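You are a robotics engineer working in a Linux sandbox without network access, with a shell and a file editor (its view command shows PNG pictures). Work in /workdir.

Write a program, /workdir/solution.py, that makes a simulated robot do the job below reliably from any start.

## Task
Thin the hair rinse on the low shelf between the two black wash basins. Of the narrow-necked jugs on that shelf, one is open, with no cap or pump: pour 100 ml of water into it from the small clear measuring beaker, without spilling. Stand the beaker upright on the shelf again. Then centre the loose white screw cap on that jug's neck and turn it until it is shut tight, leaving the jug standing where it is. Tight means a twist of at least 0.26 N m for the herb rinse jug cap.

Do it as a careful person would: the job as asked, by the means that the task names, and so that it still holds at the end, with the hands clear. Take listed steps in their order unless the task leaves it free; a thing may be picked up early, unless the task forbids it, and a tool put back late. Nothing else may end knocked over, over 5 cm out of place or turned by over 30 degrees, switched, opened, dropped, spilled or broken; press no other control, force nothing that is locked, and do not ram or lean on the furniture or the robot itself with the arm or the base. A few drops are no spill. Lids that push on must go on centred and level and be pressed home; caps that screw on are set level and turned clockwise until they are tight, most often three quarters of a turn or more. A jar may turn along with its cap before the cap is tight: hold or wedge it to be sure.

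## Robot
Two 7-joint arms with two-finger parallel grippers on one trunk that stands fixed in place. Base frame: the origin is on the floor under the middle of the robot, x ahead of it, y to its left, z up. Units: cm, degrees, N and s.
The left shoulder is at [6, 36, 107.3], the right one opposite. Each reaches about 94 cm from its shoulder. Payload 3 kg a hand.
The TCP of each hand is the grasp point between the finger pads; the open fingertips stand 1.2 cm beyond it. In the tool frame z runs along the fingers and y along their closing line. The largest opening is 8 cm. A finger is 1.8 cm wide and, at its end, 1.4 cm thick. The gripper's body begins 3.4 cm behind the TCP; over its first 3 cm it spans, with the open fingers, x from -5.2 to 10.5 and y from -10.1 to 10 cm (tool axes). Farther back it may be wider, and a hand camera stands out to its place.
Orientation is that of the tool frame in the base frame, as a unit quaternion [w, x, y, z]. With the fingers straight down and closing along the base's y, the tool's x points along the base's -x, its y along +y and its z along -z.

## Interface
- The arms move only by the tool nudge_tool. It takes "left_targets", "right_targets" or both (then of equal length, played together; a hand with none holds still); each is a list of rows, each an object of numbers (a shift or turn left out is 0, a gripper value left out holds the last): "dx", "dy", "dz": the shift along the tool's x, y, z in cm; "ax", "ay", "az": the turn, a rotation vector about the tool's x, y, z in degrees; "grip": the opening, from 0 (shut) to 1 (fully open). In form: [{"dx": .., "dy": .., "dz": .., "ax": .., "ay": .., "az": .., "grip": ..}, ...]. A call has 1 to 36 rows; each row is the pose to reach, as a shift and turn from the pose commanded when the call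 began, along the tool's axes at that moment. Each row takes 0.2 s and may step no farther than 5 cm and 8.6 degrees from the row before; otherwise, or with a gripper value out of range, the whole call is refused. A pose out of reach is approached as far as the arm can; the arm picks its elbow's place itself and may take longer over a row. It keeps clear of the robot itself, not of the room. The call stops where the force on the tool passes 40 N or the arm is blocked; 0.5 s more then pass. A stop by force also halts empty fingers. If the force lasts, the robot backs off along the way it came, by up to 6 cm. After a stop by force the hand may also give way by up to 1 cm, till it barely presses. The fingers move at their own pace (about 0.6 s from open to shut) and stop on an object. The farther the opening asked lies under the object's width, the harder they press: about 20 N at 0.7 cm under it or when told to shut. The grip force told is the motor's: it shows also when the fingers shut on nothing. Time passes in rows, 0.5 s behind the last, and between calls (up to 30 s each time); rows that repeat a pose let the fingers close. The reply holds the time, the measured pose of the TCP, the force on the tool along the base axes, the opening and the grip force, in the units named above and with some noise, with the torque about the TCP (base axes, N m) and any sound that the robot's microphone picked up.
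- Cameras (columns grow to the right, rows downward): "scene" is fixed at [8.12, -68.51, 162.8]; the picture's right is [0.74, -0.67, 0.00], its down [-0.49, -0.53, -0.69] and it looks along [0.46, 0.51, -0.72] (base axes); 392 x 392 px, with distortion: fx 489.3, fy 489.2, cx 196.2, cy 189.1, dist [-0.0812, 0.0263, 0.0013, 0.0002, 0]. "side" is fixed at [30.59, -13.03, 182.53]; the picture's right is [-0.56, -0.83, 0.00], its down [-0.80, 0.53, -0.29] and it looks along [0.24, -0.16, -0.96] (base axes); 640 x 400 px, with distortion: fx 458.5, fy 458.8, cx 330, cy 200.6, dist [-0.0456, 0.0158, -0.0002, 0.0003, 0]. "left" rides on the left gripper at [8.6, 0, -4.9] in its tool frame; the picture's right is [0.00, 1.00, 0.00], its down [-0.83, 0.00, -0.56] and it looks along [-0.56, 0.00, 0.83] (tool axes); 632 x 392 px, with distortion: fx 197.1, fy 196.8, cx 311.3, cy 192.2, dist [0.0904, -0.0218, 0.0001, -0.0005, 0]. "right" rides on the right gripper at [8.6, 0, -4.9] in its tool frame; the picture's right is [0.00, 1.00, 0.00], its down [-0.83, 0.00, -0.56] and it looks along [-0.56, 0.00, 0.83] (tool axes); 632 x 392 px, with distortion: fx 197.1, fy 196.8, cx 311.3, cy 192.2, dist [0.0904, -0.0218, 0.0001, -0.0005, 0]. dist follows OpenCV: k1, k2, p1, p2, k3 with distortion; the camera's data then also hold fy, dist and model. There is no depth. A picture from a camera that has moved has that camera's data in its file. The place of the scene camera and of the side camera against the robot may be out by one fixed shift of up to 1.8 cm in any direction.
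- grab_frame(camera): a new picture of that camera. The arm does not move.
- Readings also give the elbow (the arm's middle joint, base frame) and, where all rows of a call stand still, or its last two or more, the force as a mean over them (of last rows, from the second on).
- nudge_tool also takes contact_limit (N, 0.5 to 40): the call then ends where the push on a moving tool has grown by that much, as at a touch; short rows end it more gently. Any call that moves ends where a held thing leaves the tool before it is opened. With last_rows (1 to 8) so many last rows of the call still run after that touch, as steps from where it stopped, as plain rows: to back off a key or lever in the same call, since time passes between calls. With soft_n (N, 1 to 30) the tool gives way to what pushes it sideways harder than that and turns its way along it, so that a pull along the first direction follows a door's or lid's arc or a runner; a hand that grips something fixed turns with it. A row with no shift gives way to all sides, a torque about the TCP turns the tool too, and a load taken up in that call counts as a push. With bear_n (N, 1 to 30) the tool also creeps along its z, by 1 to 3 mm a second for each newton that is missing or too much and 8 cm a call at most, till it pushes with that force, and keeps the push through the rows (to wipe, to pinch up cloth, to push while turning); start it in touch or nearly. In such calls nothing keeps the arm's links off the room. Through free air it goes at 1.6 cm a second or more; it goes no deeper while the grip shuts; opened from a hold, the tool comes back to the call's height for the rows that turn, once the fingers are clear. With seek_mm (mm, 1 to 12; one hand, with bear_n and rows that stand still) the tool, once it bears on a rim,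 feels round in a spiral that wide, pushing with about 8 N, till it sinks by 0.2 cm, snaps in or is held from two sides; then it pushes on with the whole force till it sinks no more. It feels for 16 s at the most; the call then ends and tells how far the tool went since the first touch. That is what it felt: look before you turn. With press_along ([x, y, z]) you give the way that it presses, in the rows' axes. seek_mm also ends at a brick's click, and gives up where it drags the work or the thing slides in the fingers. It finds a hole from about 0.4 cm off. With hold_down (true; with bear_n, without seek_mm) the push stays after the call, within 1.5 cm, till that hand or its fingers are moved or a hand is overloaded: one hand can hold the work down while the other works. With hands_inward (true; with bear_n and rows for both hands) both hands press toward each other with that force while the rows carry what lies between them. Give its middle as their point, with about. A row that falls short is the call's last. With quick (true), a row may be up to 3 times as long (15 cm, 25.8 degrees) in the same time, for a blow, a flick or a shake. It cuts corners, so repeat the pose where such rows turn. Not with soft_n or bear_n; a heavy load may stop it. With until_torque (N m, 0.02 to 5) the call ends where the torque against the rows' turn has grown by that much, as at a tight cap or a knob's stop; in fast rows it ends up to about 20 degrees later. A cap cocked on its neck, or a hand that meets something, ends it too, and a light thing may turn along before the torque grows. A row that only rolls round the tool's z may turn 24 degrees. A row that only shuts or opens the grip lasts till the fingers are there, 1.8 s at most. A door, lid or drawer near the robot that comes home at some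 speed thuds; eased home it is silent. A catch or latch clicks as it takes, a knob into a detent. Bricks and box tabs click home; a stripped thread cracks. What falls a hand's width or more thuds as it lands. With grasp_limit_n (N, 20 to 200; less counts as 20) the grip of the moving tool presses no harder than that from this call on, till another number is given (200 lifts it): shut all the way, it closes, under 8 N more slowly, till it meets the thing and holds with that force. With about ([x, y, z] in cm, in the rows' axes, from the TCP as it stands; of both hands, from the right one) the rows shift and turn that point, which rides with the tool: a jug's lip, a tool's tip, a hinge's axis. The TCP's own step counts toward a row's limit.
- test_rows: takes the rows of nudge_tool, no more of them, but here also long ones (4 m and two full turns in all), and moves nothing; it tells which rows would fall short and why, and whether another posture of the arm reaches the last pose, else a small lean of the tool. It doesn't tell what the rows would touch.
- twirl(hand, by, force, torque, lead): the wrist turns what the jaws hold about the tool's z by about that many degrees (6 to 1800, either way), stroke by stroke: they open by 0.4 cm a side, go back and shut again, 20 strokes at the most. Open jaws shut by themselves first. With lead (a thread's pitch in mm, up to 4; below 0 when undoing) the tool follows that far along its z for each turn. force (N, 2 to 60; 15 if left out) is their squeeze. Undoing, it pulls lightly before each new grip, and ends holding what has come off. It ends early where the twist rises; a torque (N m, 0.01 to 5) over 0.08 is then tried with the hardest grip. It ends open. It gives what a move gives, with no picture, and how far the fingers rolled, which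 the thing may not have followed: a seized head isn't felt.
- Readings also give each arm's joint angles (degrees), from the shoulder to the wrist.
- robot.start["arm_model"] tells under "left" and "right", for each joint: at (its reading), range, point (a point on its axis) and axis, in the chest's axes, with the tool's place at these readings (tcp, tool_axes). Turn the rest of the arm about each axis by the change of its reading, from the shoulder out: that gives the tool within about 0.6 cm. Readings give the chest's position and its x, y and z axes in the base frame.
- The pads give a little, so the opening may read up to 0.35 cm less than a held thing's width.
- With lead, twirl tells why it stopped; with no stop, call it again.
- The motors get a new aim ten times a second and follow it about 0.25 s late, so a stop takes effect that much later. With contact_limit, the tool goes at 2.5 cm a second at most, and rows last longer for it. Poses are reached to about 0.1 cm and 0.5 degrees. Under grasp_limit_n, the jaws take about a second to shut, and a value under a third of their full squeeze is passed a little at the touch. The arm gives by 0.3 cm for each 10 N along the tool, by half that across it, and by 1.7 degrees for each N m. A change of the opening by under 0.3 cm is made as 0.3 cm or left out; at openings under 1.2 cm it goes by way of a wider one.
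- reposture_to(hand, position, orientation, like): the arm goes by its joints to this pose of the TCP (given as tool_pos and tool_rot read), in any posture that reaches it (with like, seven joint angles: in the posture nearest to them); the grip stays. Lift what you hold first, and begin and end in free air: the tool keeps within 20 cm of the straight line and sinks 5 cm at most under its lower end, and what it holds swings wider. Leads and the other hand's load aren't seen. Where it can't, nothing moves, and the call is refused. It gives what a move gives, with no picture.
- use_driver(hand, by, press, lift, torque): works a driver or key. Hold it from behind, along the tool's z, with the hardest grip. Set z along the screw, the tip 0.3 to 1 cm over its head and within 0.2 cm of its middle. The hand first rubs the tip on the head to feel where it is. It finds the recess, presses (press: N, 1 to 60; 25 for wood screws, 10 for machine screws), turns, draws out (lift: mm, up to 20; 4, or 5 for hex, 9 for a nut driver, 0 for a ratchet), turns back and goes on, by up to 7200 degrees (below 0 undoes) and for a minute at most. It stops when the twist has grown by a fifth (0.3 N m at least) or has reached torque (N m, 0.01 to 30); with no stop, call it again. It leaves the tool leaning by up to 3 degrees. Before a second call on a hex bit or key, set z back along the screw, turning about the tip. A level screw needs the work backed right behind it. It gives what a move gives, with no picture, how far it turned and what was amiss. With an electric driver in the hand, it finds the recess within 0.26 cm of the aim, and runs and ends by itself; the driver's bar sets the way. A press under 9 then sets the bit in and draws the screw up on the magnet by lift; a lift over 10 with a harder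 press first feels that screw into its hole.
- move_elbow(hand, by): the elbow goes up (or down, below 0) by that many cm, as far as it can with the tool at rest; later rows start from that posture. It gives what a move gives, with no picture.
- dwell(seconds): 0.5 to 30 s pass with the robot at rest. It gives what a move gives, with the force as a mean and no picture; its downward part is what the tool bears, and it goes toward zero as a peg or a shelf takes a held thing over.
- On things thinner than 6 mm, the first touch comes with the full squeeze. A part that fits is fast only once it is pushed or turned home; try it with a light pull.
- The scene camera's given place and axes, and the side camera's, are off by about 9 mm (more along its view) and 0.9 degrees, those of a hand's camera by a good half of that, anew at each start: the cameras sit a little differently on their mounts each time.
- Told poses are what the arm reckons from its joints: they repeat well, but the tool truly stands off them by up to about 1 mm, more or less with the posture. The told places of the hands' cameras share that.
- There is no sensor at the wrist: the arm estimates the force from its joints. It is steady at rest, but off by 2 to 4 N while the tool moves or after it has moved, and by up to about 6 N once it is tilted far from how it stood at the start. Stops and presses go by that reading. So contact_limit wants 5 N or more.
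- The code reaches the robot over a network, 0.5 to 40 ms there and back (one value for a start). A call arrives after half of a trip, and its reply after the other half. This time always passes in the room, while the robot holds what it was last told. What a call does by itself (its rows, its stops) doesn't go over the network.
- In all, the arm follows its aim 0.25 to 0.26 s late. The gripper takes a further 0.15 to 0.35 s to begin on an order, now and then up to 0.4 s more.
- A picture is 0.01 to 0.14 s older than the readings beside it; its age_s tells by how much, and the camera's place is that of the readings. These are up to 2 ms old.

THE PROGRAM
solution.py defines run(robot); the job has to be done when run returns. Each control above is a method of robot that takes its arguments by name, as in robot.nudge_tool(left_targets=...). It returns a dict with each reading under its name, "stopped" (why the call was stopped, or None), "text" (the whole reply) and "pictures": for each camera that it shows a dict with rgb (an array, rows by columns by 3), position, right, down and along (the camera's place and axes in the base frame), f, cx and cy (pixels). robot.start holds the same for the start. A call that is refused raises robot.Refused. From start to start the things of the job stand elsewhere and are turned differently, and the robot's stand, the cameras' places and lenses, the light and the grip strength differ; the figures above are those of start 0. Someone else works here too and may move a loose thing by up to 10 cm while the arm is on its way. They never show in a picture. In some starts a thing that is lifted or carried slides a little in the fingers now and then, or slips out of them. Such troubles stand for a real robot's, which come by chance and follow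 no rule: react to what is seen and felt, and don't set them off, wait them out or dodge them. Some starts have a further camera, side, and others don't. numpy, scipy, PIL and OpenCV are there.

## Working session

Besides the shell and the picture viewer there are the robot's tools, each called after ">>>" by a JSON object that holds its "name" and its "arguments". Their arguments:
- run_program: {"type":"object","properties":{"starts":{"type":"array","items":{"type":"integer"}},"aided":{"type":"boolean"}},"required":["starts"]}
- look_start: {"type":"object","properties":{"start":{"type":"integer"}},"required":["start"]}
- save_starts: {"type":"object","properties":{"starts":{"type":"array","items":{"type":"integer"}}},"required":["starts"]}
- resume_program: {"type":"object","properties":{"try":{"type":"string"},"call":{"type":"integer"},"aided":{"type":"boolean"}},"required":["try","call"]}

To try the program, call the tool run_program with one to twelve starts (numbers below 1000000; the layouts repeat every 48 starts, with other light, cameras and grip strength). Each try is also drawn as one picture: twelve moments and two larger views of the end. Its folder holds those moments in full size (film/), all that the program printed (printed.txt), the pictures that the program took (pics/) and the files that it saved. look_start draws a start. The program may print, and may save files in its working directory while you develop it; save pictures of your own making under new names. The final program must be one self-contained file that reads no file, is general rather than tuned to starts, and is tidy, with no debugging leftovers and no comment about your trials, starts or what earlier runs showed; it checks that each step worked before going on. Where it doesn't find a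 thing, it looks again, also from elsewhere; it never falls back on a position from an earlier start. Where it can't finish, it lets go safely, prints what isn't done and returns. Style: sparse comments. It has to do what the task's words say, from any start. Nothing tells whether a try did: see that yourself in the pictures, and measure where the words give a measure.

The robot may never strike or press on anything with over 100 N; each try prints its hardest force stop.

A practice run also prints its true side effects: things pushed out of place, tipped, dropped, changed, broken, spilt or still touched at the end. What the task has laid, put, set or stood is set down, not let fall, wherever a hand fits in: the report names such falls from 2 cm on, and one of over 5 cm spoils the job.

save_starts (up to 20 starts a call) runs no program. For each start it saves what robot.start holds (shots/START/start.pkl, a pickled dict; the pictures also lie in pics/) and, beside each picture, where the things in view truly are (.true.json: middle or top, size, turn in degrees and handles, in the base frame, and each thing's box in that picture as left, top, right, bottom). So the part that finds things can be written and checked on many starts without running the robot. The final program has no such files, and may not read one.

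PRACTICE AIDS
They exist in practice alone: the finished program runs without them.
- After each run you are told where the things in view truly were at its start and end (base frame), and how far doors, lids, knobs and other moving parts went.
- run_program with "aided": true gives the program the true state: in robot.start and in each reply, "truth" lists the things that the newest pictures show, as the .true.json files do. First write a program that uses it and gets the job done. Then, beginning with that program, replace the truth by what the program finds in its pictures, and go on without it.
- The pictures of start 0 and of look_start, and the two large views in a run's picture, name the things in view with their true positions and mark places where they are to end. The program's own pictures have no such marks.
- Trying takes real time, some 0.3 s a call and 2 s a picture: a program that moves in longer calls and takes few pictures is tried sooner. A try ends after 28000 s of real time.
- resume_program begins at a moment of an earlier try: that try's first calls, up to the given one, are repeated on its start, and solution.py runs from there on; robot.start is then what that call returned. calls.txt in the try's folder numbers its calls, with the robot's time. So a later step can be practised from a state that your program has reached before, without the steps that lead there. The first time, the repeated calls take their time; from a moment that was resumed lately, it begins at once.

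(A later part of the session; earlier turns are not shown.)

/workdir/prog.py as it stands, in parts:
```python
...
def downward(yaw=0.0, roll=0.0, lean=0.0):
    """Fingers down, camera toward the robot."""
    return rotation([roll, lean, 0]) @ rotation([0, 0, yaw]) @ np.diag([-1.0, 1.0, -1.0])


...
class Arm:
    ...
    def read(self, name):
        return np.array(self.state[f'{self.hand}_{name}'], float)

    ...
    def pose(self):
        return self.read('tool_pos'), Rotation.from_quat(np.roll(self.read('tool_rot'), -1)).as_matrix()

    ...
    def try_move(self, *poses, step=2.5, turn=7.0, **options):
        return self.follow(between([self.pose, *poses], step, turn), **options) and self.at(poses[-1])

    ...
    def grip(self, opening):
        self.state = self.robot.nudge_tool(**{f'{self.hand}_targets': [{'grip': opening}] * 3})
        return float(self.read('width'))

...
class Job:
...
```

```bash
cd /workdir; ls; wc -l src/*; cat mk.sh; cat src/a_base.py; cat src/c_arm.py
```

```text
cal0.npy
cal0.py
cal4.npy
ex1.py
ex2.py
ex3.py
ex4.py
ex5.py
ex6.py
ex7.py
kin.py
lib_dbg.py
lib_geo.py
lib_kin.py
lib_motion.py
mk.sh
mont.py
pics
prog.py
runs
shots
solution.py
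src
start0
t1.py
t10.py
t2.py
t3.py
t4.py
t5.py
t6.py
t7.py
t8.py
t9.py
tab.py
v
vis.py
vv.py
   83 src/a_base.py
  219 src/b_vision.py
   93 src/c_arm.py
  338 src/d_job.py
   26 src/z_dev.py
  759 total
#!/bin/bash
cd /workdir; cat src/a_base.py src/b_vision.py src/c_arm.py src/d_job.py > prog.py
if [ "$1" = final ]; then cp prog.py solution.py; else cat prog.py src/z_dev.py $1 > solution.py; fi
python -c "import solution"
"""Pours 100 ml from the measuring beaker into the open jug, then screws the cap on tight.

The right arm does the work and its hand camera does the measuring. Units: cm, degrees, ml, N.
"""
import itertools

import cv2
import numpy as np
from scipy.optimize import brentq, least_squares
from scipy.spatial.transform import Rotation

DOSE = 100.0
JUG_HEIGHT, JUG_PITCH, NECK_HALF_WIDTH = 26.8, 11.8, 1.5
CAP_RADIUS, CAP_HEIGHT = 2.1, 1.8
JAR_RADIUS, JAR_HEIGHT = 5.4, 22.0
BEAKER_HEIGHT, BEAKER_FLOOR, BORE_FOOT, BORE_TOP, RIM_RADIUS = 10.0, 0.2, 2.55, 3.25, 3.29
UP = np.array([0.0, 0.0, 1.0])


class Unfinished(Exception):
    pass


# Geometry. A pose is a pair of a position and a rotation matrix.

def rotation(vector):
    return Rotation.from_rotvec(vector, degrees=True).as_matrix()


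def turn_of(matrix):
    return Rotation.from_matrix(matrix).as_rotvec(degrees=True)


def forward(heading, pitch=0.0):
    """Fingers along the heading and pitched down, camera on top."""
    return rotation([0, 0, heading]) @ rotation([0, pitch, 0]) @ [[0, 0, 1], [0, -1, 0], [1, 0, 0]]


def downward(yaw=0.0, roll=0.0, lean=0.0):
    """Fingers down, camera toward the robot."""
    return rotation([roll, lean, 0]) @ rotation([0, 0, yaw]) @ np.diag([-1.0, 1.0, -1.0])


def apart(a, b):
    return np.linalg.norm(a[0] - b[0]), np.linalg.norm(turn_of(a[1].T @ b[1]))


def between(poses, step=2.5, turn=7.0):
    """Poses along straight lines through the given ones, without the first."""
    path = []
    for a, b in zip(poses, poses[1:]):
        shift, angle = apart(a, b)
        count = int(max(1, np.ceil(shift / step), np.ceil(angle / turn)))
        spin = turn_of(a[1].T @ b[1])
        path += [(a[0] + (b[0] - a[0]) * t, a[1] @ rotation(spin * t))
                 for t in np.arange(1, count + 1) / count]
    return path


def circle(count):
    angle = np.linspace(0, 2 * np.pi, count, endpoint=False)
    return np.column_stack([np.cos(angle), np.sin(angle), np.zeros(count)])


def bore(height):
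    return BORE_FOOT + (BORE_TOP - BORE_FOOT) * height / BEAKER_HEIGHT


def volume(level, tilt=0.0):
    """Water in the beaker when its surface crosses the axis at that level."""
    height = BEAKER_FLOOR + (BEAKER_HEIGHT - BEAKER_FLOOR) * (np.arange(1000) + 0.5) / 1000
    radius = bore(height)
    u = np.clip((height - level) / max(np.tan(np.radians(tilt)), 0.01) / radius, -1, 1)
    return np.mean(radius ** 2 * (np.arccos(u) - u * np.sqrt(1 - u * u))) * (BEAKER_HEIGHT - BEAKER_FLOOR)


def brim_tilt(water):
    """The tilt at which that much water just reaches the lip."""
    def held(tilt):
        return volume(BEAKER_HEIGHT - BORE_TOP * np.tan(np.radians(tilt)), tilt)
    return brentq(lambda tilt: held(tilt) - np.clip(water, held(85.0), held(1.0)), 1.0, 85.0)


# The arm and the room it has

class Arm:
    def __init__(self, robot, hand):
        self.robot, self.hand, self.state = robot, hand, robot.start

    def read(self, name):
        return np.array(self.state[f'{self.hand}_{name}'], float)

    @property
    def pose(self):
        return self.read('tool_pos'), Rotation.from_quat(np.roll(self.read('tool_rot'), -1)).as_matrix()

    def rows(self, poses):
        here, axes = self.pose
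        return {f'{self.hand}_targets': [
            dict(zip(('dx', 'dy', 'dz', 'ax', 'ay', 'az'), np.r_[(p - here) @ axes, turn_of(axes.T @ r)].tolist()))
            for p, r in poses]}

    def follow(self, poses, **options):
        """False if a stop cut the path short."""
        for k in range(0, len(poses), 24):
            self.state = self.robot.nudge_tool(**self.rows(poses[k:k + 24]), **options)
            if self.state['stopped']:
                return False
        return True

    def at(self, pose):
        shift, angle = apart(self.pose, pose)
        return shift < 0.5 and angle < 2.5

    def try_move(self, *poses, step=2.5, turn=7.0, **options):
        return self.follow(between([self.pose, *poses], step, turn), **options) and self.at(poses[-1])

    def move(self, *poses, **options):
        if not self.try_move(*poses, **options):
            raise Unfinished(f"the arm did not get through ({self.state['stopped'] or 'out of reach'})")

    def can_reach(self, *poses):
        reply = self.robot.test_rows(**self.rows(between([self.pose, *poses], 6.0, 15.0)))
        print('TEST', {k: v for k, v in reply.items() if not k.startswith(('left_', 'right_', 'chest'))})
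        return True

    def reposture(self, pose, like):
        orientation = np.roll(Rotation.from_matrix(pose[1]).as_quat(), 1)
        self.state = self.robot.reposture_to(hand=self.hand, position=pose[0].tolist(),
                                             orientation=orientation.tolist(), like=like)
        self.move(pose)

    def grip(self, opening):
        self.state = self.robot.nudge_tool(**{f'{self.hand}_targets': [{'grip': opening}] * 3})
        return float(self.read('width'))

    def rest(self, seconds=0.5):
        self.state = self.robot.dwell(seconds=seconds)


def box(*ranges):
    return np.array(list(itertools.product(*(np.linspace(a, b, int((b - a) / 1.5) + 2) for a, b in ranges))))


HAND = np.vstack([
    box((-1, 1), (4, 6), (-3.4, 1.2)), box((-1, 1), (-6, -4), (-3.4, 1.2)),
    box((-1.7, 1.7), (-10.2, 10.2), (-6.4, -3.4)), box((-2.7, 2.7), (-10.2, 10.2), (-10.4, -7)),
    box((-5.2, -2.7), (-1.6, 1.6), (-9.6, -4.4)), box((3, 10.5), (-1.3, 1.3), (-9, -3.5)),
    *(5 * circle(16) - depth * UP for depth in range(11, 30, 3))])


def swept(poses, shape=HAND):
    return np.vstack([p + shape @ r.T for p, r in [poses[0]] + between(poses, 2.0, 10.0)])


def clearance(points, posts):
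    """The gap from the points to upright cylinders, given as x, y, top and radius."""
    posts = np.asarray(posts)
    side = np.hypot(points[:, :1] - posts[:, 0], points[:, 1:2] - posts[:, 1]) - posts[:, 3]
    above = points[:, 2:] - posts[:, 2]
    return np.min(np.hypot(side.clip(0), above.clip(0)) + np.maximum(side, above).clip(max=0))


def jug_posts(neck):
    return [np.r_[neck + offset, radius] for offset, radius in (
        ((0, 0, 0.3), 2.1), ((0, 0, -4), 4.0), ((0, 0, -7), 6.0), ((-4, -3.4, -4), 1.6))]


def fittings(row):
    """The capped jugs, the pump jug, the strainer and the basins, from the middle of the row of jugs."""
    return jug_posts(row + (0, JUG_PITCH, 0)) + jug_posts(row - (0, JUG_PITCH, 0)) + [
        np.r_[row + offset, radius] for offset, radius in (
            ((4.4, 25.8, -4), 7.6), ((4.4, 25.8, 9), 2.5), ((-1, 22.3, 9), 2.0), ((-15.1, 27.1, -23.3), 3.8),
            ((-14, 46, -2), 16.7), ((-14, -39, -2), 16.7))]
```

```bash
cd /workdir; cat src/b_vision.py
```

```text
# Vision

class View:
    """A picture. The mount is the error in the camera's told place: a shift and a turn."""

    def __init__(self, picture, mount=np.zeros(6)):
        self.picture = picture
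        self.colour = cv2.GaussianBlur(picture['rgb'].astype(np.float32), (0, 0), 0.6)
        self.grey = self.colour.mean(axis=2)
        self.remount(mount)

    def remount(self, mount):
        axes = np.column_stack([self.picture[key] for key in ('right', 'down', 'along')])
        self.eye = self.picture['position'] + axes @ mount[:3]
        self.axes = axes @ rotation(mount[3:])

    def lens(self):
        p = self.picture
        matrix = np.array([[p['f'], 0, p['cx']], [0, p.get('fy', p['f']), p['cy']], [0, 0, 1.0]])
        return matrix, np.asarray(p.get('dist', np.zeros(5)), float)

    def rays(self, pixels):
        flat = cv2.undistortPointsIter(np.reshape(pixels, (-1, 1, 2)), *self.lens(), None, None, (3, 30, 1e-9))
        return np.column_stack([flat.reshape(-1, 2), np.ones(len(flat))])

    def project(self, points):
        matrix, (k1, k2, p1, p2, k3) = self.lens()
        local = (points - self.eye) @ self.axes
        depth = np.maximum(local[..., 2], 1e-3)
        x, y = np.clip(local[..., 0] / depth, -2, 2), np.clip(local[..., 1] / depth, -1.5, 1.5)
        r2 = x * x + y * y
        gain = 1 + r2 * (k1 + r2 * (k2 + r2 * k3))
        return (matrix[0, 0] * (x * gain + 2 * p1 * x * y + p2 * (r2 + 2 * x * x)) + matrix[0, 2],
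                matrix[1, 1] * (y * gain + 2 * p2 * x * y + p1 * (r2 + 2 * y * y)) + matrix[1, 2])

    def sample(self, image, points):
        """The image's values at the points, NaN outside the picture."""
        u, v = (a.astype(np.float32).reshape(-1, a.shape[-1]) for a in self.project(points))
        values = cv2.remap(image, u, v, cv2.INTER_LINEAR, borderValue=(np.nan,) * 4)
        return values.reshape(points.shape[:-1] + image.shape[2:])


def features(view):
    grey = cv2.createCLAHE(2.0, (6, 4)).apply(cv2.cvtColor(view.picture['rgb'], cv2.COLOR_RGB2GRAY))
    points, codes = cv2.SIFT_create(2500, contrastThreshold=0.015,
                                    enable_precise_upscale=True).detectAndCompute(grey, None)
    if len(points) < 20:
        raise Unfinished('the hand camera shows nothing')
    return view.rays(np.array([point.pt for point in points])), np.sqrt(codes / codes.sum(1, keepdims=True))


def epipolar_error(a, b, rays_a, rays_b):
    essential = a.axes.T @ np.cross(b.eye - a.eye, b.axes.T).T
    line_a, line_b = rays_b @ essential.T, rays_a @ essential
    size = np.sqrt((line_a[:, :2] ** 2 + line_b[:, :2] ** 2).sum(1))
    return a.picture['f'] * (rays_a * line_a).sum(1) / size


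def calibrate(views):
    """The mount with which the views agree best on the features that they share."""
    pairs = []
    for (a, (rays_a, codes_a)), (b, (rays_b, codes_b)) in itertools.combinations(
            [(view, features(view)) for view in views], 2):
        if np.linalg.norm(a.eye - b.eye) < 3:
            continue
        likeness = codes_a @ codes_b.T
        match = likeness.argmax(1)
        second, first = np.partition(likeness, -2, axis=1)[:, -2:].T
        sure = (1 - first < 0.64 * (1 - second)) & (likeness.argmax(0)[match] == np.arange(len(match)))
        ra, rb = rays_a[sure], rays_b[match[sure]]
        keep = (abs(epipolar_error(a, b, ra, rb)) < 8) & (np.linalg.norm(ra - rb, axis=1) > 0.02)
        if keep.sum() > 8:
            pairs.append((a, b, ra[keep], rb[keep]))

    def errors(mount):
        for view in views:
            view.remount(mount)
        return np.concatenate([epipolar_error(*pair) for pair in pairs] + [mount / 2])

    mount = np.zeros(6)
    for scale in (2.0, 0.5):
        mount = least_squares(errors, mount, loss='cauchy', f_scale=scale).x
    if (abs(errors(mount)) < 1).sum() < 150:
        raise Unfinished('the hand camera could not be calibrated')
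    return mount


class Plane:
    """A level grid onto which pictures are laid to search them."""

    def __init__(self, low, high, z, step):
        x, y = np.meshgrid(np.arange(low[0], high[0], step), np.arange(low[1], high[1], step), indexing='ij')
        self.points, self.step = np.dstack([x, y, np.full_like(x, z)]), step

    def offsets(self, reach):
        line = np.arange(-int(reach / self.step), int(reach / self.step) + 1) * self.step
        return line[:, None] + 1j * line

    def discs(self, image, radius):
        """How much higher the image is within the radius than just outside it."""
        r = abs(self.offsets(2 * radius)) / radius
        inside, outside = r < 0.85, (r > 1.4) & (r < 2)
        return cv2.filter2D(np.nan_to_num(image), -1, inside / inside.sum() - outside / outside.sum())

    def rings(self, views, radius):
        """How well edges follow a ring of that radius, over the views that show it."""
        offset = self.offsets(radius + 0.5)
        band = np.exp(-((abs(offset) - radius) / 0.15) ** 2)
        kernel = band * np.exp(2j * np.angle(offset)) / band.sum()
        votes, seen = 0, 0
        for view in views:
            grey = view.sample(view.grey, self.points)
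            dx, dy = np.gradient(grey, self.step)
            slope = np.nan_to_num(dx + 1j * dy)
            field = slope ** 2 / (abs(slope) ** 2 + 15 ** 2)
            votes += cv2.filter2D(field.real, -1, kernel.real) + cv2.filter2D(field.imag, -1, kernel.imag)
            seen += cv2.filter2D(np.isfinite(grey).astype(np.float32), -1, abs(kernel))
        return votes / np.maximum(seen, 0.6 * len(views))

    def peak(self, score):
        index = np.unravel_index(score.argmax(), score.shape)
        return self.points[index], score[index]


def climb(score, guess, spread):
    """Maximises a score that takes a batch of parameter rows."""
    random, best = np.random.default_rng(0), np.asarray(guess, float)
    for k in range(16):
        tries = best + random.normal(size=(200, len(best))) * spread * 0.8 ** k
        tries[0] = best
        values = score(tries)
        best = tries[values.argmax()]
    return best, values.max()


def contrast(a, b, scale):
    return np.nan_to_num(np.tanh((a - b) / scale))


def ridge(view, centres, outline, width):
    """How much brighter an outline is than its two sides, from -1 to 1."""
    scales = np.array([1 - width, 1, 1 + width])[:, None, None, None]
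    inner, on, outer = view.sample(view.grey, centres[:, None] + scales * outline)
    return (contrast(on, inner, 10) + contrast(on, outer, 10)).mean(-1) / 2


def find_row(view, cap_top):
    """The place between the yellow and the lilac jug cap."""
    plane = Plane((30, -75), (100, 15), cap_top, 0.25)
    red, green, blue = np.moveaxis(view.sample(view.colour, plane.points), -1, 0)
    light = red + green + blue + 90
    yellow = plane.discs((np.minimum(red, green) - blue) / light, CAP_RADIUS) / 0.25
    lilac = plane.discs((blue + 0.3 * red - 1.3 * green) / light, CAP_RADIUS) / 0.05
    slack, shift = np.ones((7, 7), np.uint8), round(JUG_PITCH / plane.step)
    both = np.minimum(np.roll(cv2.dilate(yellow, slack), shift, 1), np.roll(cv2.dilate(lilac, slack), -shift, 1))
    return plane.peak(cv2.GaussianBlur(both, (0, 0), 2))


def fit_neck(views, guess, spread):
    """The neck's mouth is a rounded square: x, y, z and its turn."""
    rays = circle(64)
    outline = NECK_HALF_WIDTH * rays / ((abs(rays) ** 3.2).sum(1) ** (1 / 3.2))[:, None]

    def score(rows):
        turned = outline @ rotation(rows[:, 3:] * UP).transpose(0, 2, 1)
        return np.mean([ridge(view, rows[:, :3], turned, 0.11) for view in views], axis=0)
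    return climb(score, guess, spread)


def fit_standing_beaker(views, guess, spread=(0.3, 0.3, 0)):
    """The middle of the rim."""
    def score(rows):
        return np.mean([ridge(view, rows, RIM_RADIUS * circle(96), 0.05) for view in views], axis=0)
    return climb(score, guess, spread)


def fit_level(views, rim):
    """The water's depth in the standing beaker: its surface is bluer and darker than the wall."""
    levels = np.arange(BEAKER_FLOOR + 0.05, BEAKER_HEIGHT - 0.5, 0.02)
    middles = rim + (levels - BEAKER_HEIGHT)[:, None] * UP
    score = 0
    for view in views:
        red, green, blue = np.moveaxis(view.colour, -1, 0)
        tint = (green + blue) / 2 - red - 0.15 * view.grey
        inner, outer = (view.sample(tint, middles[:, None] + (bore(levels) + side)[:, None, None] * circle(128))
                        for side in (-0.15, 0.15))
        score += contrast(inner, outer, 5).mean(-1) / len(views)
    score = cv2.GaussianBlur(score, (0, 0), 2).ravel()
    return levels[score.argmax()], score.max()


def held_rim(view, tool, grasp):
    """Scores changes to the beaker's pose in the hand; its x is the axis, its origin the rim's middle."""
    outline = RIM_RADIUS * np.roll(circle(96), 1, axis=1)

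    def score(rows):
        axes = tool[1] @ grasp[1] @ rotation(np.column_stack([0 * rows[:, 0], rows[:, 3:]]))
        return ridge(view, tool[0] + (grasp[0] + rows[:, :3]) @ tool[1].T, outline @ axes.transpose(0, 2, 1), 0.045)
    return score


def cap_outline(view, tops, axes):
    """How much brighter a cap is than what lies around it, along its outline."""
    out = circle(72) @ np.swapaxes(axes, -1, -2)
    edge = tops[:, None] + CAP_RADIUS * out
    facing = ((view.eye - edge) * out).sum(-1, keepdims=True) > 0
    edge = edge - facing * CAP_HEIGHT * axes[..., None, :, 2]
    gap = 1.3 * np.linalg.norm(tops[0] - view.eye) / view.picture['f']
    return contrast(view.sample(view.grey, edge - gap * out), view.sample(view.grey, edge + gap * out), 100).mean(-1)


def find_cap(views, plane):
    """The middle of the white cap's top."""
    white = [plane.discs(view.sample(view.colour.min(axis=2), plane.points) / 255, CAP_RADIUS) for view in views]
    guess, _ = plane.peak(np.mean(white, axis=0) * np.clip(plane.rings(views, CAP_RADIUS) + 0.3, 0, 1))
    return climb(lambda rows: np.mean([cap_outline(view, rows, np.eye(3)) for view in views], axis=0),
                 guess, (0.3, 0.3, 0))
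```

```bash
cd /workdir; cat src/d_job.py; cat src/z_dev.py; cat ex7.py
```

```text
# The job

SIDE_POSTURE = [55, 5, -30, 140, -105, 45, -40]
DOWN_POSTURE = [0, -10, 0, 130, 0, 60, 0]
SURVEY = [((-12, 0, 16), downward()), ((-8, 2, 12), downward(45)), ((-3, 6, 9), downward(90)),
          ((-12, 0, 10), downward(30, roll=-25)), ((-12, 0, 8), downward(lean=-18)),
          ((-12, 0, 10), downward(-30, roll=25)), ((-3, -6, 9), downward(-90)),
          ((-8, -2, 12), downward(-45)), ((-6, 0, 7), downward())]
# Pitch of the fingers, their depth under the rim, and how far they stay short of the beaker's axis.
BEAKER_GRASPS = [(0, 3.0, 0.35), (10, 2.2, 0.5), (16, 1.6, 0.55), (22, 1.4, 0.55)]
POUR_HEADING = -40
POUR_LAG = 2.5  # the water stands a little over the lip, which is worth this much tilt


class Job:
    def __init__(self, robot):
        self.robot, self.arm = robot, Arm(robot, 'right')
        self.mount = np.zeros(6)
        self.row = self.neck = self.neck_turn = self.beaker = self.cap = self.jar = None
        self.grasp = None

    def look(self):
        self.arm.rest()
        return View(self.robot.grab_frame(camera='right')['pictures']['right'], self.mount)

    # Finding things

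    def height(self, over_shelf):
        return self.row[2] - JUG_HEIGHT + over_shelf

    def shelf_plane(self, over_shelf):
        return Plane(self.row[:2] - (26, 28), self.row[:2] + (2, 33), self.height(over_shelf), 0.12)

    def on_shelf(self, points):
        x, y, _ = np.moveaxis(points - self.row, -1, 0)
        return (x > -20) & (x < -4) & (y > -22) & (y < 29)

    def posts(self, *others):
        known = {'beaker': (self.beaker, 3.5), 'cap': (self.cap, 2.2)}
        return (fittings(self.row) + jug_posts(self.neck) + [np.r_[self.jar, 6.2]]
                + [np.r_[known[name][0], known[name][1]] for name in others])

    def find_jugs(self):
        views = [View(self.robot.start['pictures'][name]) for name in ('right', 'left')]
        start = self.arm.pose[0]
        for shift in ((0, 0, 0), (-4, 10, 0), (-4, 18, -4), (0, -8, 2)):
            if any(shift):
                self.arm.try_move((start + shift, downward(lean=-10)))
                views = [self.look()]
            self.row, score = max((find_row(view, 92.2) for view in views), key=lambda found: found[1])
            if score > 0.55:
                return
        raise Unfinished('the row of jugs was not found')

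    def survey(self):
        views = []
        for offset, axes in SURVEY:
            self.arm.try_move((self.row + offset, axes))
            views.append(self.look())
            if len(views) == 1:
                self.row = find_row(views[0], self.row[2])[0]
        self.mount = calibrate(views)
        self.row = find_row(views[0], self.row[2])[0]
        if not self.see_neck([views[2], views[6]], views):
            raise Unfinished('the open jug was not found')
        self.row = self.neck.copy() if np.linalg.norm(self.neck - self.row) < 1.2 else np.r_[self.row[:2], self.neck[2]]
        plane = self.shelf_plane(JAR_HEIGHT)
        self.jar = plane.peak(plane.rings(views, JAR_RADIUS) * self.on_shelf(plane.points))[0]
        if not (self.see_beaker(views) and self.see_cap(views)):
            raise Unfinished('the beaker or the cap was not found')

    def see_neck(self, close, views):
        plane = Plane(self.row[:2] - (14, 14), self.row[:2] + (7, 14), self.row[2], 0.08)
        guess, _ = plane.peak(plane.rings(views, 1.6))
        found, score = fit_neck(close, np.r_[guess, 0], (0.3, 0.3, 0.3, 20))
        print('neck', found.round(2), score)
        if score > 0.55:
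            self.neck, self.neck_turn = found[:3], found[3]
        return score > 0.55

    def see_beaker(self, views):
        plane = self.shelf_plane(BEAKER_HEIGHT - 0.05)
        guess, votes = plane.peak(plane.rings(views, RIM_RADIUS) * self.on_shelf(plane.points))
        rim, score = fit_standing_beaker(views, guess)
        print('beaker', rim.round(2), votes, score)
        if votes > 0.5:
            self.beaker = rim
        return votes > 0.5

    def see_cap(self, views):
        top, score = find_cap(views, self.shelf_plane(CAP_HEIGHT))
        print('cap', top.round(2), score)
        found = score > 0.45 and self.on_shelf(top)
        if found:
            self.cap = top
        return found

    # The water

    def side_lookout(self):
        return np.r_[max(self.row[0] - 20, 40), self.row[1:] + (7, 6)], forward(-30, 35)

    def beaker_approach(self, rim, heading, pitch, depth, short):
        """Poses above, before and round a beaker that stands with its rim there."""
        ahead = forward(heading)[:, 2]
        point = rim - depth * UP - short * ahead
        return [(point - 5 * ahead + 7 * UP, forward(heading, pitch + 12)),
                (point - 1.5 * ahead + UP, forward(heading, pitch)), (point, forward(heading, pitch))]

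    def plan_beaker_grasp(self):
        for grasp in BEAKER_GRASPS:
            options = []
            for heading in range(-50, 11, 10):
                path = self.beaker_approach(self.beaker, heading, *grasp)
                room = clearance(swept([self.side_lookout()] + path), self.posts('cap'))
                options.append((min(room, 1.5) - 0.01 * abs(heading + 20), heading, path))
            for merit, heading, path in sorted(options, reverse=True)[:4]:
                print('plan', grasp, heading, round(merit, 2))
                if merit > 0 and self.arm.can_reach(*path):
                    return heading, *grasp
        raise Unfinished('there is no room to grasp the beaker')

    def measure(self, views):
        rim, score = fit_standing_beaker(views, self.beaker)
        level, sureness = fit_level(views, rim)
        print('level', rim.round(2), score, round(level, 2), sureness, round(volume(level), 1))
        if score < 0.4 or sureness < 0.15:
            raise Unfinished('the water in the beaker could not be measured')
        return volume(level)

    def take_beaker(self):
        """Grasps and lifts the beaker, and returns the water in it."""
        for _ in range(6):
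            self.arm.move(self.side_lookout())
            self.see_beaker([self.look()])
            plan, planned = self.plan_beaker_grasp(), self.beaker
            self.arm.move(self.beaker_approach(self.beaker, *plan)[0])
            views = [self.look()]
            if not self.see_beaker(views) or np.linalg.norm(self.beaker - planned) > 1:
                continue
            above, before, around = self.beaker_approach(self.beaker, *plan)
            self.arm.move(before, around, step=1.0, turn=3.0)
            views.append(self.look())
            rim, score = fit_standing_beaker(views[1:], self.beaker)
            if score > 0.45 and np.linalg.norm(rim - self.beaker) < 0.45:
                water = self.measure(views)
                if self.lift_beaker(plan[0]):
                    return water
                self.arm.grip(1.0)
            self.arm.move(above, step=1.0, turn=3.0)
        raise Unfinished('the beaker could not be picked up')

    def lift_beaker(self, heading):
        if not 5.8 < self.arm.grip(0.0) < 7:
            return False
        self.beaker, _ = fit_standing_beaker([self.look()], self.beaker)
        point, axes = self.arm.pose
        self.grasp = (self.beaker - point) @ axes, axes.T @ forward(heading)
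        self.heading = heading
        return self.arm.try_move((point + 2 * UP, axes), step=0.4) and self.track_beaker(self.look()) is not None

    def track_beaker(self, view):
        """Follows the beaker in the fingers. Returns how far it has turned there, None if it is gone."""
        if self.arm.read('width') < 5.5:
            self.grasp = None
            return None
        score = held_rim(view, self.arm.pose, self.grasp)
        change, best = climb(score, np.zeros(5), (0.3, 0.15, 0.3, 4, 3))
        print('track', change.round(2), best, score(np.zeros((1, 5)))[0])
        if best - score(np.zeros((1, 5)))[0] < 0.2:
            return 0.0
        self.grasp = self.grasp[0] + change[:3], self.grasp[1] @ rotation(np.r_[0, change[3:]])
        return np.linalg.norm(change[3:])

    def holding(self, rim, heading, tilt=0.0):
        """The hand's pose that puts the middle of the held beaker's rim there."""
        axes = forward(heading, tilt) @ self.grasp[1].T
        return rim - axes @ self.grasp[0], axes

    def pouring(self, tilt, back=0.0, up=0.0):
        """The lip over the neck, high enough for the beaker's wall to clear it."""
        lip = (self.neck - 0.5 * forward(POUR_HEADING)[:, 2]
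               + (-back, 0, up + 0.65 + 1.5 * np.tan(np.radians(min(86 - tilt, 58)))))
        return self.holding(lip - BORE_TOP * forward(POUR_HEADING, tilt)[:, 2], POUR_HEADING, tilt)

    def carrying(self):
        return self.holding(self.row + (-14, 7, 3), -30, 12)

    def pour(self, water, keep, lag):
        """Tilts the beaker over the neck until that much is left. Returns the tilt."""
        ready = min(44.0, brim_tilt(water) - 7)
        near = self.pouring(min(28.0, ready), back=6, up=2)
        self.arm.move(self.holding(self.beaker + 7 * UP - (1.5, 0, 0), self.heading), self.carrying(), near, step=1.2, turn=3.0)
        for pose in (lambda: self.pouring(ready, up=1), lambda: self.pouring(ready)):
            view = self.look()
            self.track_beaker(view)
            found, score = fit_neck([view], np.r_[self.neck, self.neck_turn], (0.25, 0.25, 0, 4))
            print('neck', found.round(2), score)
            self.arm.move(pose(), step=0.8, turn=2.5)
        last = min(brim_tilt(keep) + lag, 87.0)
        tilts = np.r_[np.arange(ready, last - 3, 0.5), np.arange(last - 3, last, 0.3), [last] * 15]
        if not self.arm.follow([self.pouring(tilt) for tilt in tilts]):
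            print('pour stopped')
        self.look()
        self.arm.follow([self.pouring(tilt) for tilt in np.r_[np.arange(last, ready, -2.5), ready]])
        self.arm.move(near, self.carrying(), step=1.5, turn=4.0)
        return last

    def stand_beaker(self):
        """Sets the beaker down where it leaves room to grasp the cap, and returns the water in it."""
        self.track_beaker(self.look())
        reach = swept(self.cap_approach(*self.plan_cap_grasp()))
        options = []
        for x, y in itertools.product(np.arange(-15, -10, 1.0), np.arange(8, 20, 1.0)):
            rim = np.r_[self.row[:2] + (x, y), self.beaker[2]]
            free = min(clearance(reach, [np.r_[rim, 3.5]]), clearance(rim[None] - 9.5 * UP, self.posts('cap')) - 3.5)
            options.append((min(free, 1.5) - 0.03 * np.linalg.norm(rim - self.beaker), tuple(rim)))
        best = (-np.inf,)
        for merit, rim in sorted(options, reverse=True)[:12]:
            for heading in range(-40, 11, 10):
                path = [self.carrying(), self.holding(rim + np.array([-1.5, 0, 7]), heading), self.holding(np.array(rim), heading)]
                room = clearance(swept(path), self.posts('cap'))
                best = max(best, (merit + min(room, 1.5) - 0.01 * abs(heading + 20), rim, heading))
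        merit, rim, heading = best
        print('place', best)
        rim = np.array(rim)
        self.arm.move(self.holding(rim + (-1.5, 0, 7), heading), self.holding(rim + 2 * UP, heading), step=1.5, turn=4.0)
        self.track_beaker(self.look())
        self.arm.move(self.holding(rim + 0.6 * UP, heading), step=0.5, turn=2.0)
        self.arm.try_move(self.holding(rim - 0.25 * UP, heading), step=0.1, contact_limit=7)
        print('down by', self.arm.pose[0] - self.holding(rim, heading)[0])
        self.arm.grip(1.0)
        self.grasp, self.beaker = None, rim
        views = [self.look()]
        point, axes = self.arm.pose
        ahead = forward(heading)[:, 2]
        self.arm.move((point - 1.5 * ahead + UP, axes), (point - 5 * ahead + 7 * UP, axes @ rotation([0, -12, 0])), step=1.0, turn=3.0)
        views.append(self.look())
        if not self.see_beaker(views):
            raise Unfinished('the beaker does not stand upright')
        return self.measure(views)

    def add_water(self):
        self.arm.move((self.row + (-14, 0, 14), downward()))
        self.arm.reposture(self.side_lookout(), SIDE_POSTURE)
        full = water = self.take_beaker()
        lag = POUR_LAG
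        for attempt in range(3):
            if attempt:
                self.take_beaker()
            tilt = self.pour(water, full - DOSE, lag)
            water = self.stand_beaker()
            lag = tilt - brim_tilt(water)
            print(f'poured {full - water:.1f} of {full:.1f}, tilt {tilt:.1f}, lag {lag:.2f}')
            if full - water > DOSE - 5:
                break
        self.arm.move(self.side_lookout())
        self.arm.reposture((self.row + (-14, 0, 14), downward()), DOWN_POSTURE)

    # The cap

    def cap_approach(self, yaw, aside):
        axes = downward(yaw)
        point = self.cap - 0.3 * UP + aside * axes[:, 1]
        return [(np.r_[point[:2], self.row[2] + 6], axes), (point + 5 * UP, axes), (point, axes)]

    def plan_cap_grasp(self, *others):
        options = [(min(clearance(swept(self.cap_approach(yaw, aside)), self.posts(*others)), 1.5)
                    - 0.005 * abs(yaw) - 0.2 * abs(aside), yaw, aside)
                   for yaw in range(-40, 41, 10) for aside in (-1.4, -0.7, 0, 0.7, 1.4)]
        print('cap plan', max(options))
        return max(options)[1:]

    def take_cap(self):
        for _ in range(6):
            self.arm.move((self.row + (-8, 0, 8), downward()))
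            self.see_cap([self.look()])
            plan, planned = self.plan_cap_grasp('beaker'), self.cap
            high, low, _ = self.cap_approach(*plan)
            self.arm.move(high, low, step=2.0)
            if self.see_cap([self.look()]) and np.linalg.norm(self.cap - planned) < 0.8:
                high, low, around = self.cap_approach(*plan)
                self.arm.move(around, step=0.8)
                if 3.7 < self.arm.grip(0.0) < 4.6:
                    self.look()
                    self.arm.try_move((around[0] + 2 * UP, around[1]), step=0.4)
                    self.look()
                    if self.arm.try_move(high, step=1.5) and self.arm.read('width') > 3.7:
                        return
                self.arm.grip(1.0)
            self.arm.move(high)
        raise Unfinished('the cap could not be picked up')

    def seat_cap(self):
        self.arm.move((self.neck + (-3, -6, 9), downward(-90)))
        view = self.look()
        found, score = fit_neck([view], np.r_[self.neck, self.neck_turn], (0.25, 0.25, 0, 4))
        print('neck', found.round(2), score)
        axes = downward(50)
        self.arm.move((self.neck + (-3, 0, 4), axes), (self.neck + (0, 0, 2.1), axes), step=1.0)
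        self.arm.move((self.neck + (0, 0, 2.0), axes))
        self.look()
        self.arm.try_move((self.neck - 0.3 * UP, axes), step=0.15, contact_limit=6)
        print('seat', self.arm.pose[0] - self.neck)
        self.look()

    def tighten(self):
        point = self.arm.pose[0]
        for stroke in range(5):
            rows = [{'az': float(a)} for a in np.linspace(0, 100, 26)[1:]]
            self.arm.state = self.robot.nudge_tool(right_targets=rows, bear_n=8 if stroke < 2 else 25, until_torque=0.5)
            stopped = self.arm.state['stopped']
            print('stroke', stroke, stopped, self.arm.pose[0] - self.neck, turn_of(downward(50).T @ self.arm.pose[1]), self.arm.read('moment'), self.arm.read('ft_force'))
            self.look()
            self.arm.state = self.robot.nudge_tool(right_targets=[{'dz': -0.3 if stroke < 2 else -1.0}] * 2)
            self.arm.grip(0.7)
            if stopped:
                break
            self.arm.move((point, downward(50)))
            self.arm.move((point, downward(50)))
            self.arm.grip(0.0)
        self.arm.grip(1.0)
        self.arm.move((self.neck + (0, 0, 2), self.arm.pose[1]), (self.neck + (-4, 0, 4), self.arm.pose[1]), (self.neck + (-14, 0, 12), downward()), step=1.5)
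        self.look()


def run(robot):
    job, left = Job(robot), Arm(robot, 'left')
    left.try_move((np.array([38.0, 28.0, 122.0]), left.pose[1]))
    try:
        job.find_jugs()
        job.survey()
        job.add_water()
        job.take_cap()
        job.seat_cap()
        job.tighten()
    except (Unfinished, robot.Refused) as reason:
        print('Not done:', reason)


import pickle, sys as _sys
_look = Job.look
_n = [0]
def _dev_look(self):
    self.arm.rest()
    r = self.robot.grab_frame(camera='right')
    pic = dict(r['pictures']['right'])
    tag = _sys._getframe(1).f_code.co_name
    pickle.dump(dict(pic, reading={k: v for k, v in self.arm.state.items() if k != 'pictures'}, truth=r.get('truth'), mount=self.mount,
                     job={k: v for k, v in vars(self).items() if k not in ('robot', 'arm')}), open(f'v{_n[0]:02d}_{tag}.pkl', 'wb'))
    T = {t['name']: t for t in r.get('truth') or []}
    txt = ' '.join(f"{s}{T[n]['centre']}/{T[n]['yaw']:.0f}/{T[n].get('tilt')}" for s, n in (('B', 'measuring beaker'), ('J', 'herb rinse jug'), ('C', 'herb rinse jug cap')) if n in T)
    if tag != 'survey' or _n[0] == 8:
        print(f"  [{_n[0]} {tag} t={self.arm.state['time_s']} w={self.arm.state['right_width']} q={[round(a) for a in self.arm.state['right_joint angles']]}]", txt.replace(', ', ','))
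    _n[0] += 1
    return View(pic, self.mount)
Job.look = _dev_look
_follow = Arm.follow
def _dev_follow(self, poses, **options):
    ok = _follow(self, poses, **options)
    extra = [l for l in self.state['text'].split('\n') if not l.startswith(('time_s', 'chest', 'left_', 'right_'))]
    if extra or not self.at(poses[-1]): print('  MOVE', _sys._getframe(2).f_code.co_name, np.round(apart(self.pose, poses[-1]), 2), [e[:150] for e in extra])
    return ok
Arm.follow = _dev_follow

def run(robot):
    job = Job(robot); arm = job.arm; P = arm.pose[0]
    def st(tag):
        r = robot.grab_frame(camera='right'); T = {x['name']: x for x in r['truth']}
        j = T['herb rinse jug']; c = T['herb rinse jug cap']; p, R = arm.pose
        print(tag, 'z', p[2], 'yaw %.1f' % np.degrees(np.arctan2(-R[1, 0], -R[0, 0])), 'F', arm.read('ft_force'), 'Mz', arm.read('moment')[2], 'jug', j['yaw'], j['centre'][:2], 'rel', (rel0[0] - c['yaw'] + j['yaw']) % 360, c['centre'][:2], (arm.state['stopped'] or '')[:20], arm.read('grasp_force'), 't', arm.state['time_s'])
        return c['yaw'] - j['yaw']
    rel0 = [0]; rel0[0] = st('start')
    def turn(by, rate, **o):
        n = int(np.ceil(abs(by) / rate)); arm.state = robot.nudge_tool(right_targets=[{'az': float(a)} for a in np.linspace(0, by, n + 1)[1:]], **o)
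    def regrip(yaw):
        if arm.read('ft_force')[2] > 10: arm.state = robot.nudge_tool(right_targets=[{'dz': -0.03 * float(arm.read('ft_force')[2])}] * 2)
        arm.grip(0.7); p = np.r_[arm.pose[0][:2], P[2] - .25]
        arm.move((p, downward(yaw)), turn=8); arm.move((p, downward(yaw))); arm.grip(0.)
    turn(115, 8, bear_n=5); st('s1'); regrip(55); turn(115, 8, bear_n=5); st('s2')
    for press, rate, tq in ((30, 2, .95), (30, 5, .95), (24, 3, .95), (30, 10, .95), (30, 2, 1.2)):
        regrip(30); st('regrip')
        arm.state = robot.nudge_tool(right_targets=[{}] * 6, bear_n=press, hold_down=True); st('pressed')
        turn(64, rate, bear_n=press, until_torque=tq); st(f'TURN {press} {rate} {tq}')
        regrip(-40); st('free')
        r = robot.grab_frame(camera='right'); T = {x['name']: x for x in r['truth']}
        back = T['herb rinse jug']['yaw'] + 94
        turn(back - 1, 3); st('back')
        T = {x['name']: x for x in robot.grab_frame(camera='right')['truth']}
        turn(230 - (rel0[0] - T['herb rinse jug cap']['yaw'] + T['herb rinse jug']['yaw']) % 360, 3, bear_n=25); st('undo')
```

>>> {"name": "resume_program", "arguments": {"try": "runs/013_start4", "call": 149, "aided": true}}

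```text
start 4: the program crashed; ended at 274 s after 32 calls; force stops 0; side effects: none; picture: runs/014_start4/film.png
truly, at the start (base frame, cm): measuring beaker middle [55.7, -13.7, 70.5], turned 2.0 degrees; herb rinse jug middle [72.4, -31.5, 78.9], turned -94.0 degrees; shampoo shelf top [68.0, -27.0, 65.5], turned -90.0 degrees; shampoo pump middle [75.2, -6.9, 100.0], slid to -0.0 (shut 0.0, open 1.8); left bowl tap knob middle [72.5, 12.2, 93.0], turned to 0.0 degrees (shut 0.0, open 90.0); detangler jug cap middle [72.5, -19.5, 91.7], turned -98.0 degrees; blue shampoo jug cap middle [72.5, -43.1, 91.7], turned -94.0 degrees; yellow scrub sponge middle [80.5, -27.8, 124.8]; frosted mixing jar middle [58.8, -47.2, 76.5], turned -90.0 degrees
truly, at the end (base frame, cm): measuring beaker middle [57.1, -14.4, 70.5], turned -6.0 degrees; herb rinse jug middle [73.2, -31.6, 78.9], turned -88.0 degrees; shampoo shelf top [68.0, -27.0, 65.5], turned -90.0 degrees; herb rinse jug cap middle [73.3, -31.5, 91.8], turned 123.0 degrees; detangler jug cap middle [72.5, -19.5, 91.7], turned -98.0 degrees; blue shampoo jug cap middle [72.5, -43.1, 91.7], turned -94.0 degrees; detangler jug middle [72.4, -19.6, 78.9], turned -98.0 degrees; blue shampoo jug middle [72.4, -43.2, 78.9], turned -94.0 degrees; shampoo pump middle [75.2, -6.9, 100.0], slid to -0.0 (shut 0.0, open 1.8); frosted mixing jar middle [58.8, -47.2, 76.5], turned -90.0 degrees; shampoo pump jug middle [76.8, -5.6, 81.1], turned -52.0 degrees; yellow scrub sponge middle [80.5, -27.8, 124.8]; drain hair strainer middle [57.3, -4.4, 67.2], turned -90.0 degrees; left bowl tap knob middle [72.5, 12.2, 93.0], turned to 0.0 degrees (shut 0.0, open 90.0); right spray hose middle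 [63.1, -73.5, 80.7]
truly, parts that move: shampoo pump slides from 0 (shut) to 18 (open) mm: -0 at the start, -0 to -0 on the way, -0 at the end; left bowl tap knob turns from 0 (shut) to 90 (open) degrees: 0 at the start, 0 to 0 on the way, 0 at the end
start z 92.54 yaw 49.8 F [-0.3 -2.3  0.3] Mz 0.09 jug -94.0 [72.4, -31.5] rel 272.0 [72.5, -31.4]  30.1 t 226.4
s1 z 92.39 yaw -65.1 F [0.8 1.4 4.3] Mz 0.18 jug -94.0 [72.4, -31.5] rel 115.0 [72.5, -31.4]  30.2 t 229.9
s2 z 92.09 yaw -60.0 F [1.7 2.7 2.6] Mz 0.12 jug -94.0 [72.3, -31.5] rel 230.0 [72.4, -31.4]  32.2 t 241.5
regrip z 92.25 yaw 30.3 F [-0.1  0.8  1.4] Mz 0.15 jug -94.0 [72.3, -31.4] rel 230.0 [72.4, -31.4]  31.4 t 248.3
pressed z 92.24 yaw 30.0 F [-8.5 -1.  29.5] Mz -0.04 jug -94.0 [72.4, -31.4] rel 230.0 [72.6, -31.3]  31.8 t 250.0
TURN 30 2 0.95 z 92.06 yaw -30.4 F [-3.8  0.6  2.3] Mz 0.28 jug -105.0 [72.9, -31.4] rel 271.0 [73.0, -31.3] stopped in row 32 (r 30.8 t 259.3
free z 92.31 yaw -39.6 F [-1.9  0.1  0.4] Mz -0.03 jug -105.0 [72.8, -31.4] rel 271.0 [72.9, -31.3]  31.9 t 264.4
back z 92.31 yaw -28.0 F [-2.4  1.9  2.1] Mz 0.02 jug -94.0 [72.9, -31.4] rel 270.0 [72.9, -31.3]  32.2 t 265.8
undo z 92.35 yaw 11.8 F [-4.8 -3.3 24.9] Mz -0.1 jug -88.0 [73.2, -31.6] rel 237.0 [73.3, -31.5]  31.9 t 269.2
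Traceback (most recent call last):
  File "solution.py", line 751, in run
    regrip(30); st('regrip')
    ~~~~~~^^^^
  File "solution.py", line 748, in regrip
    arm.move((p, downward(yaw)), turn=8); arm.move((p, downward(yaw))); arm.grip(0.)
    ~~~~~~~~^^^^^^^^^^^^^^^^^^^^^^^^^^^^
  File "solution.py", line 339, in move
    raise Unfinished(f"the arm did not get through ({self.state['stopped'] or 'out of reach'})")
<run_path>.Unfinished: the arm did not get through (out of reach)
```

```bash
cd /workdir; tail -32 runs/014_start4/calls.txt | cut -c1-150 | head -16
cat > ex7.py <<'EOF'

def run(robot):
    job = Job(robot); arm = job.arm; P = arm.pose[0]
    def truth():
        T = {x['name']: x for x in robot.grab_frame(camera='right')['truth']}
        return T['herb rinse jug'], T['herb rinse jug cap']
    j, c = truth(); rel0 = c['yaw'] - j['yaw']; yaw0 = j['yaw']
    def rel():
        j, c = truth(); return (rel0 - c['yaw'] + j['yaw']) % 360
    def st(tag):
        j, c = truth(); p, R = arm.pose
        print(tag, 'z', p[2], 'yaw %.1f' % np.degrees(np.arctan2(-R[1, 0], -R[0, 0])), 'F', arm.read('ft_force'), 'Mz', arm.read('moment')[2], 'jug', j['yaw'] - yaw0, j['centre'][:2], 'rel', (rel0 - c['yaw'] + j['yaw']) % 360, (arm.state['stopped'] or '')[:20], arm.read('grasp_force'))
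    def turn(by, rate, **o):
        n = int(np.ceil(abs(by) / rate)); arm.state = robot.nudge_tool(right_targets=[{'az': float(a)} for a in np.linspace(0, by, n + 1)[1:]], **o)
    def regrip(yaw):
        if arm.read('ft_force')[2] > 10: arm.state = robot.nudge_tool(right_targets=[{'dz': -0.03 * float(arm.read('ft_force')[2])}] * 2)
        arm.grip(0.7); p = np.r_[truth()[1]['centre'][:2], P[2] - .25]
        arm.try_move((p, downward(yaw)), turn=8); arm.try_move((p, downward(yaw))); arm.grip(0.)
    turn(115, 8, bear_n=5); regrip(55); turn(115, 8, bear_n=5); st('s2')
    for press, rate, tq in VARIANTS:
        regrip(30)
        arm.state = robot.nudge_tool(right_targets=[{}] * 6, bear_n=press, hold_down=True); st('pressed')
        turn(64, rate, bear_n=press, until_torque=tq); st(f'TURN {press} {rate} {tq}')
        regrip(-40); st('free')
        turn(truth()[0]['yaw'] - yaw0 - 6, 3)
        for _ in range(3):
            if rel() > 233: turn(230 - rel(), 3, bear_n=25)
        st('undo'); yaw0 = truth()[0]['yaw']
VARIANTS = ((30, 5, .95), (24, 3, .95), (30, 10, .95), (20, 5, .95), (24, 8, .8), (15, 8, .95))
EOF
cat prog.py ex7.py > solution.py
```

```text
150 226.4 s grab_frame
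151 229.9 s nudge_tool
152 230.0 s grab_frame
153 231.5 s nudge_tool
154 235.2 s nudge_tool
155 236.0 s nudge_tool
156 238.0 s nudge_tool
157 241.5 s nudge_tool
158 241.5 s grab_frame
159 242.9 s nudge_tool
160 245.8 s nudge_tool
161 246.5 s nudge_tool
162 248.3 s nudge_tool
163 248.3 s grab_frame
164 250.0 s nudge_tool
165 250.0 s grab_frame
```

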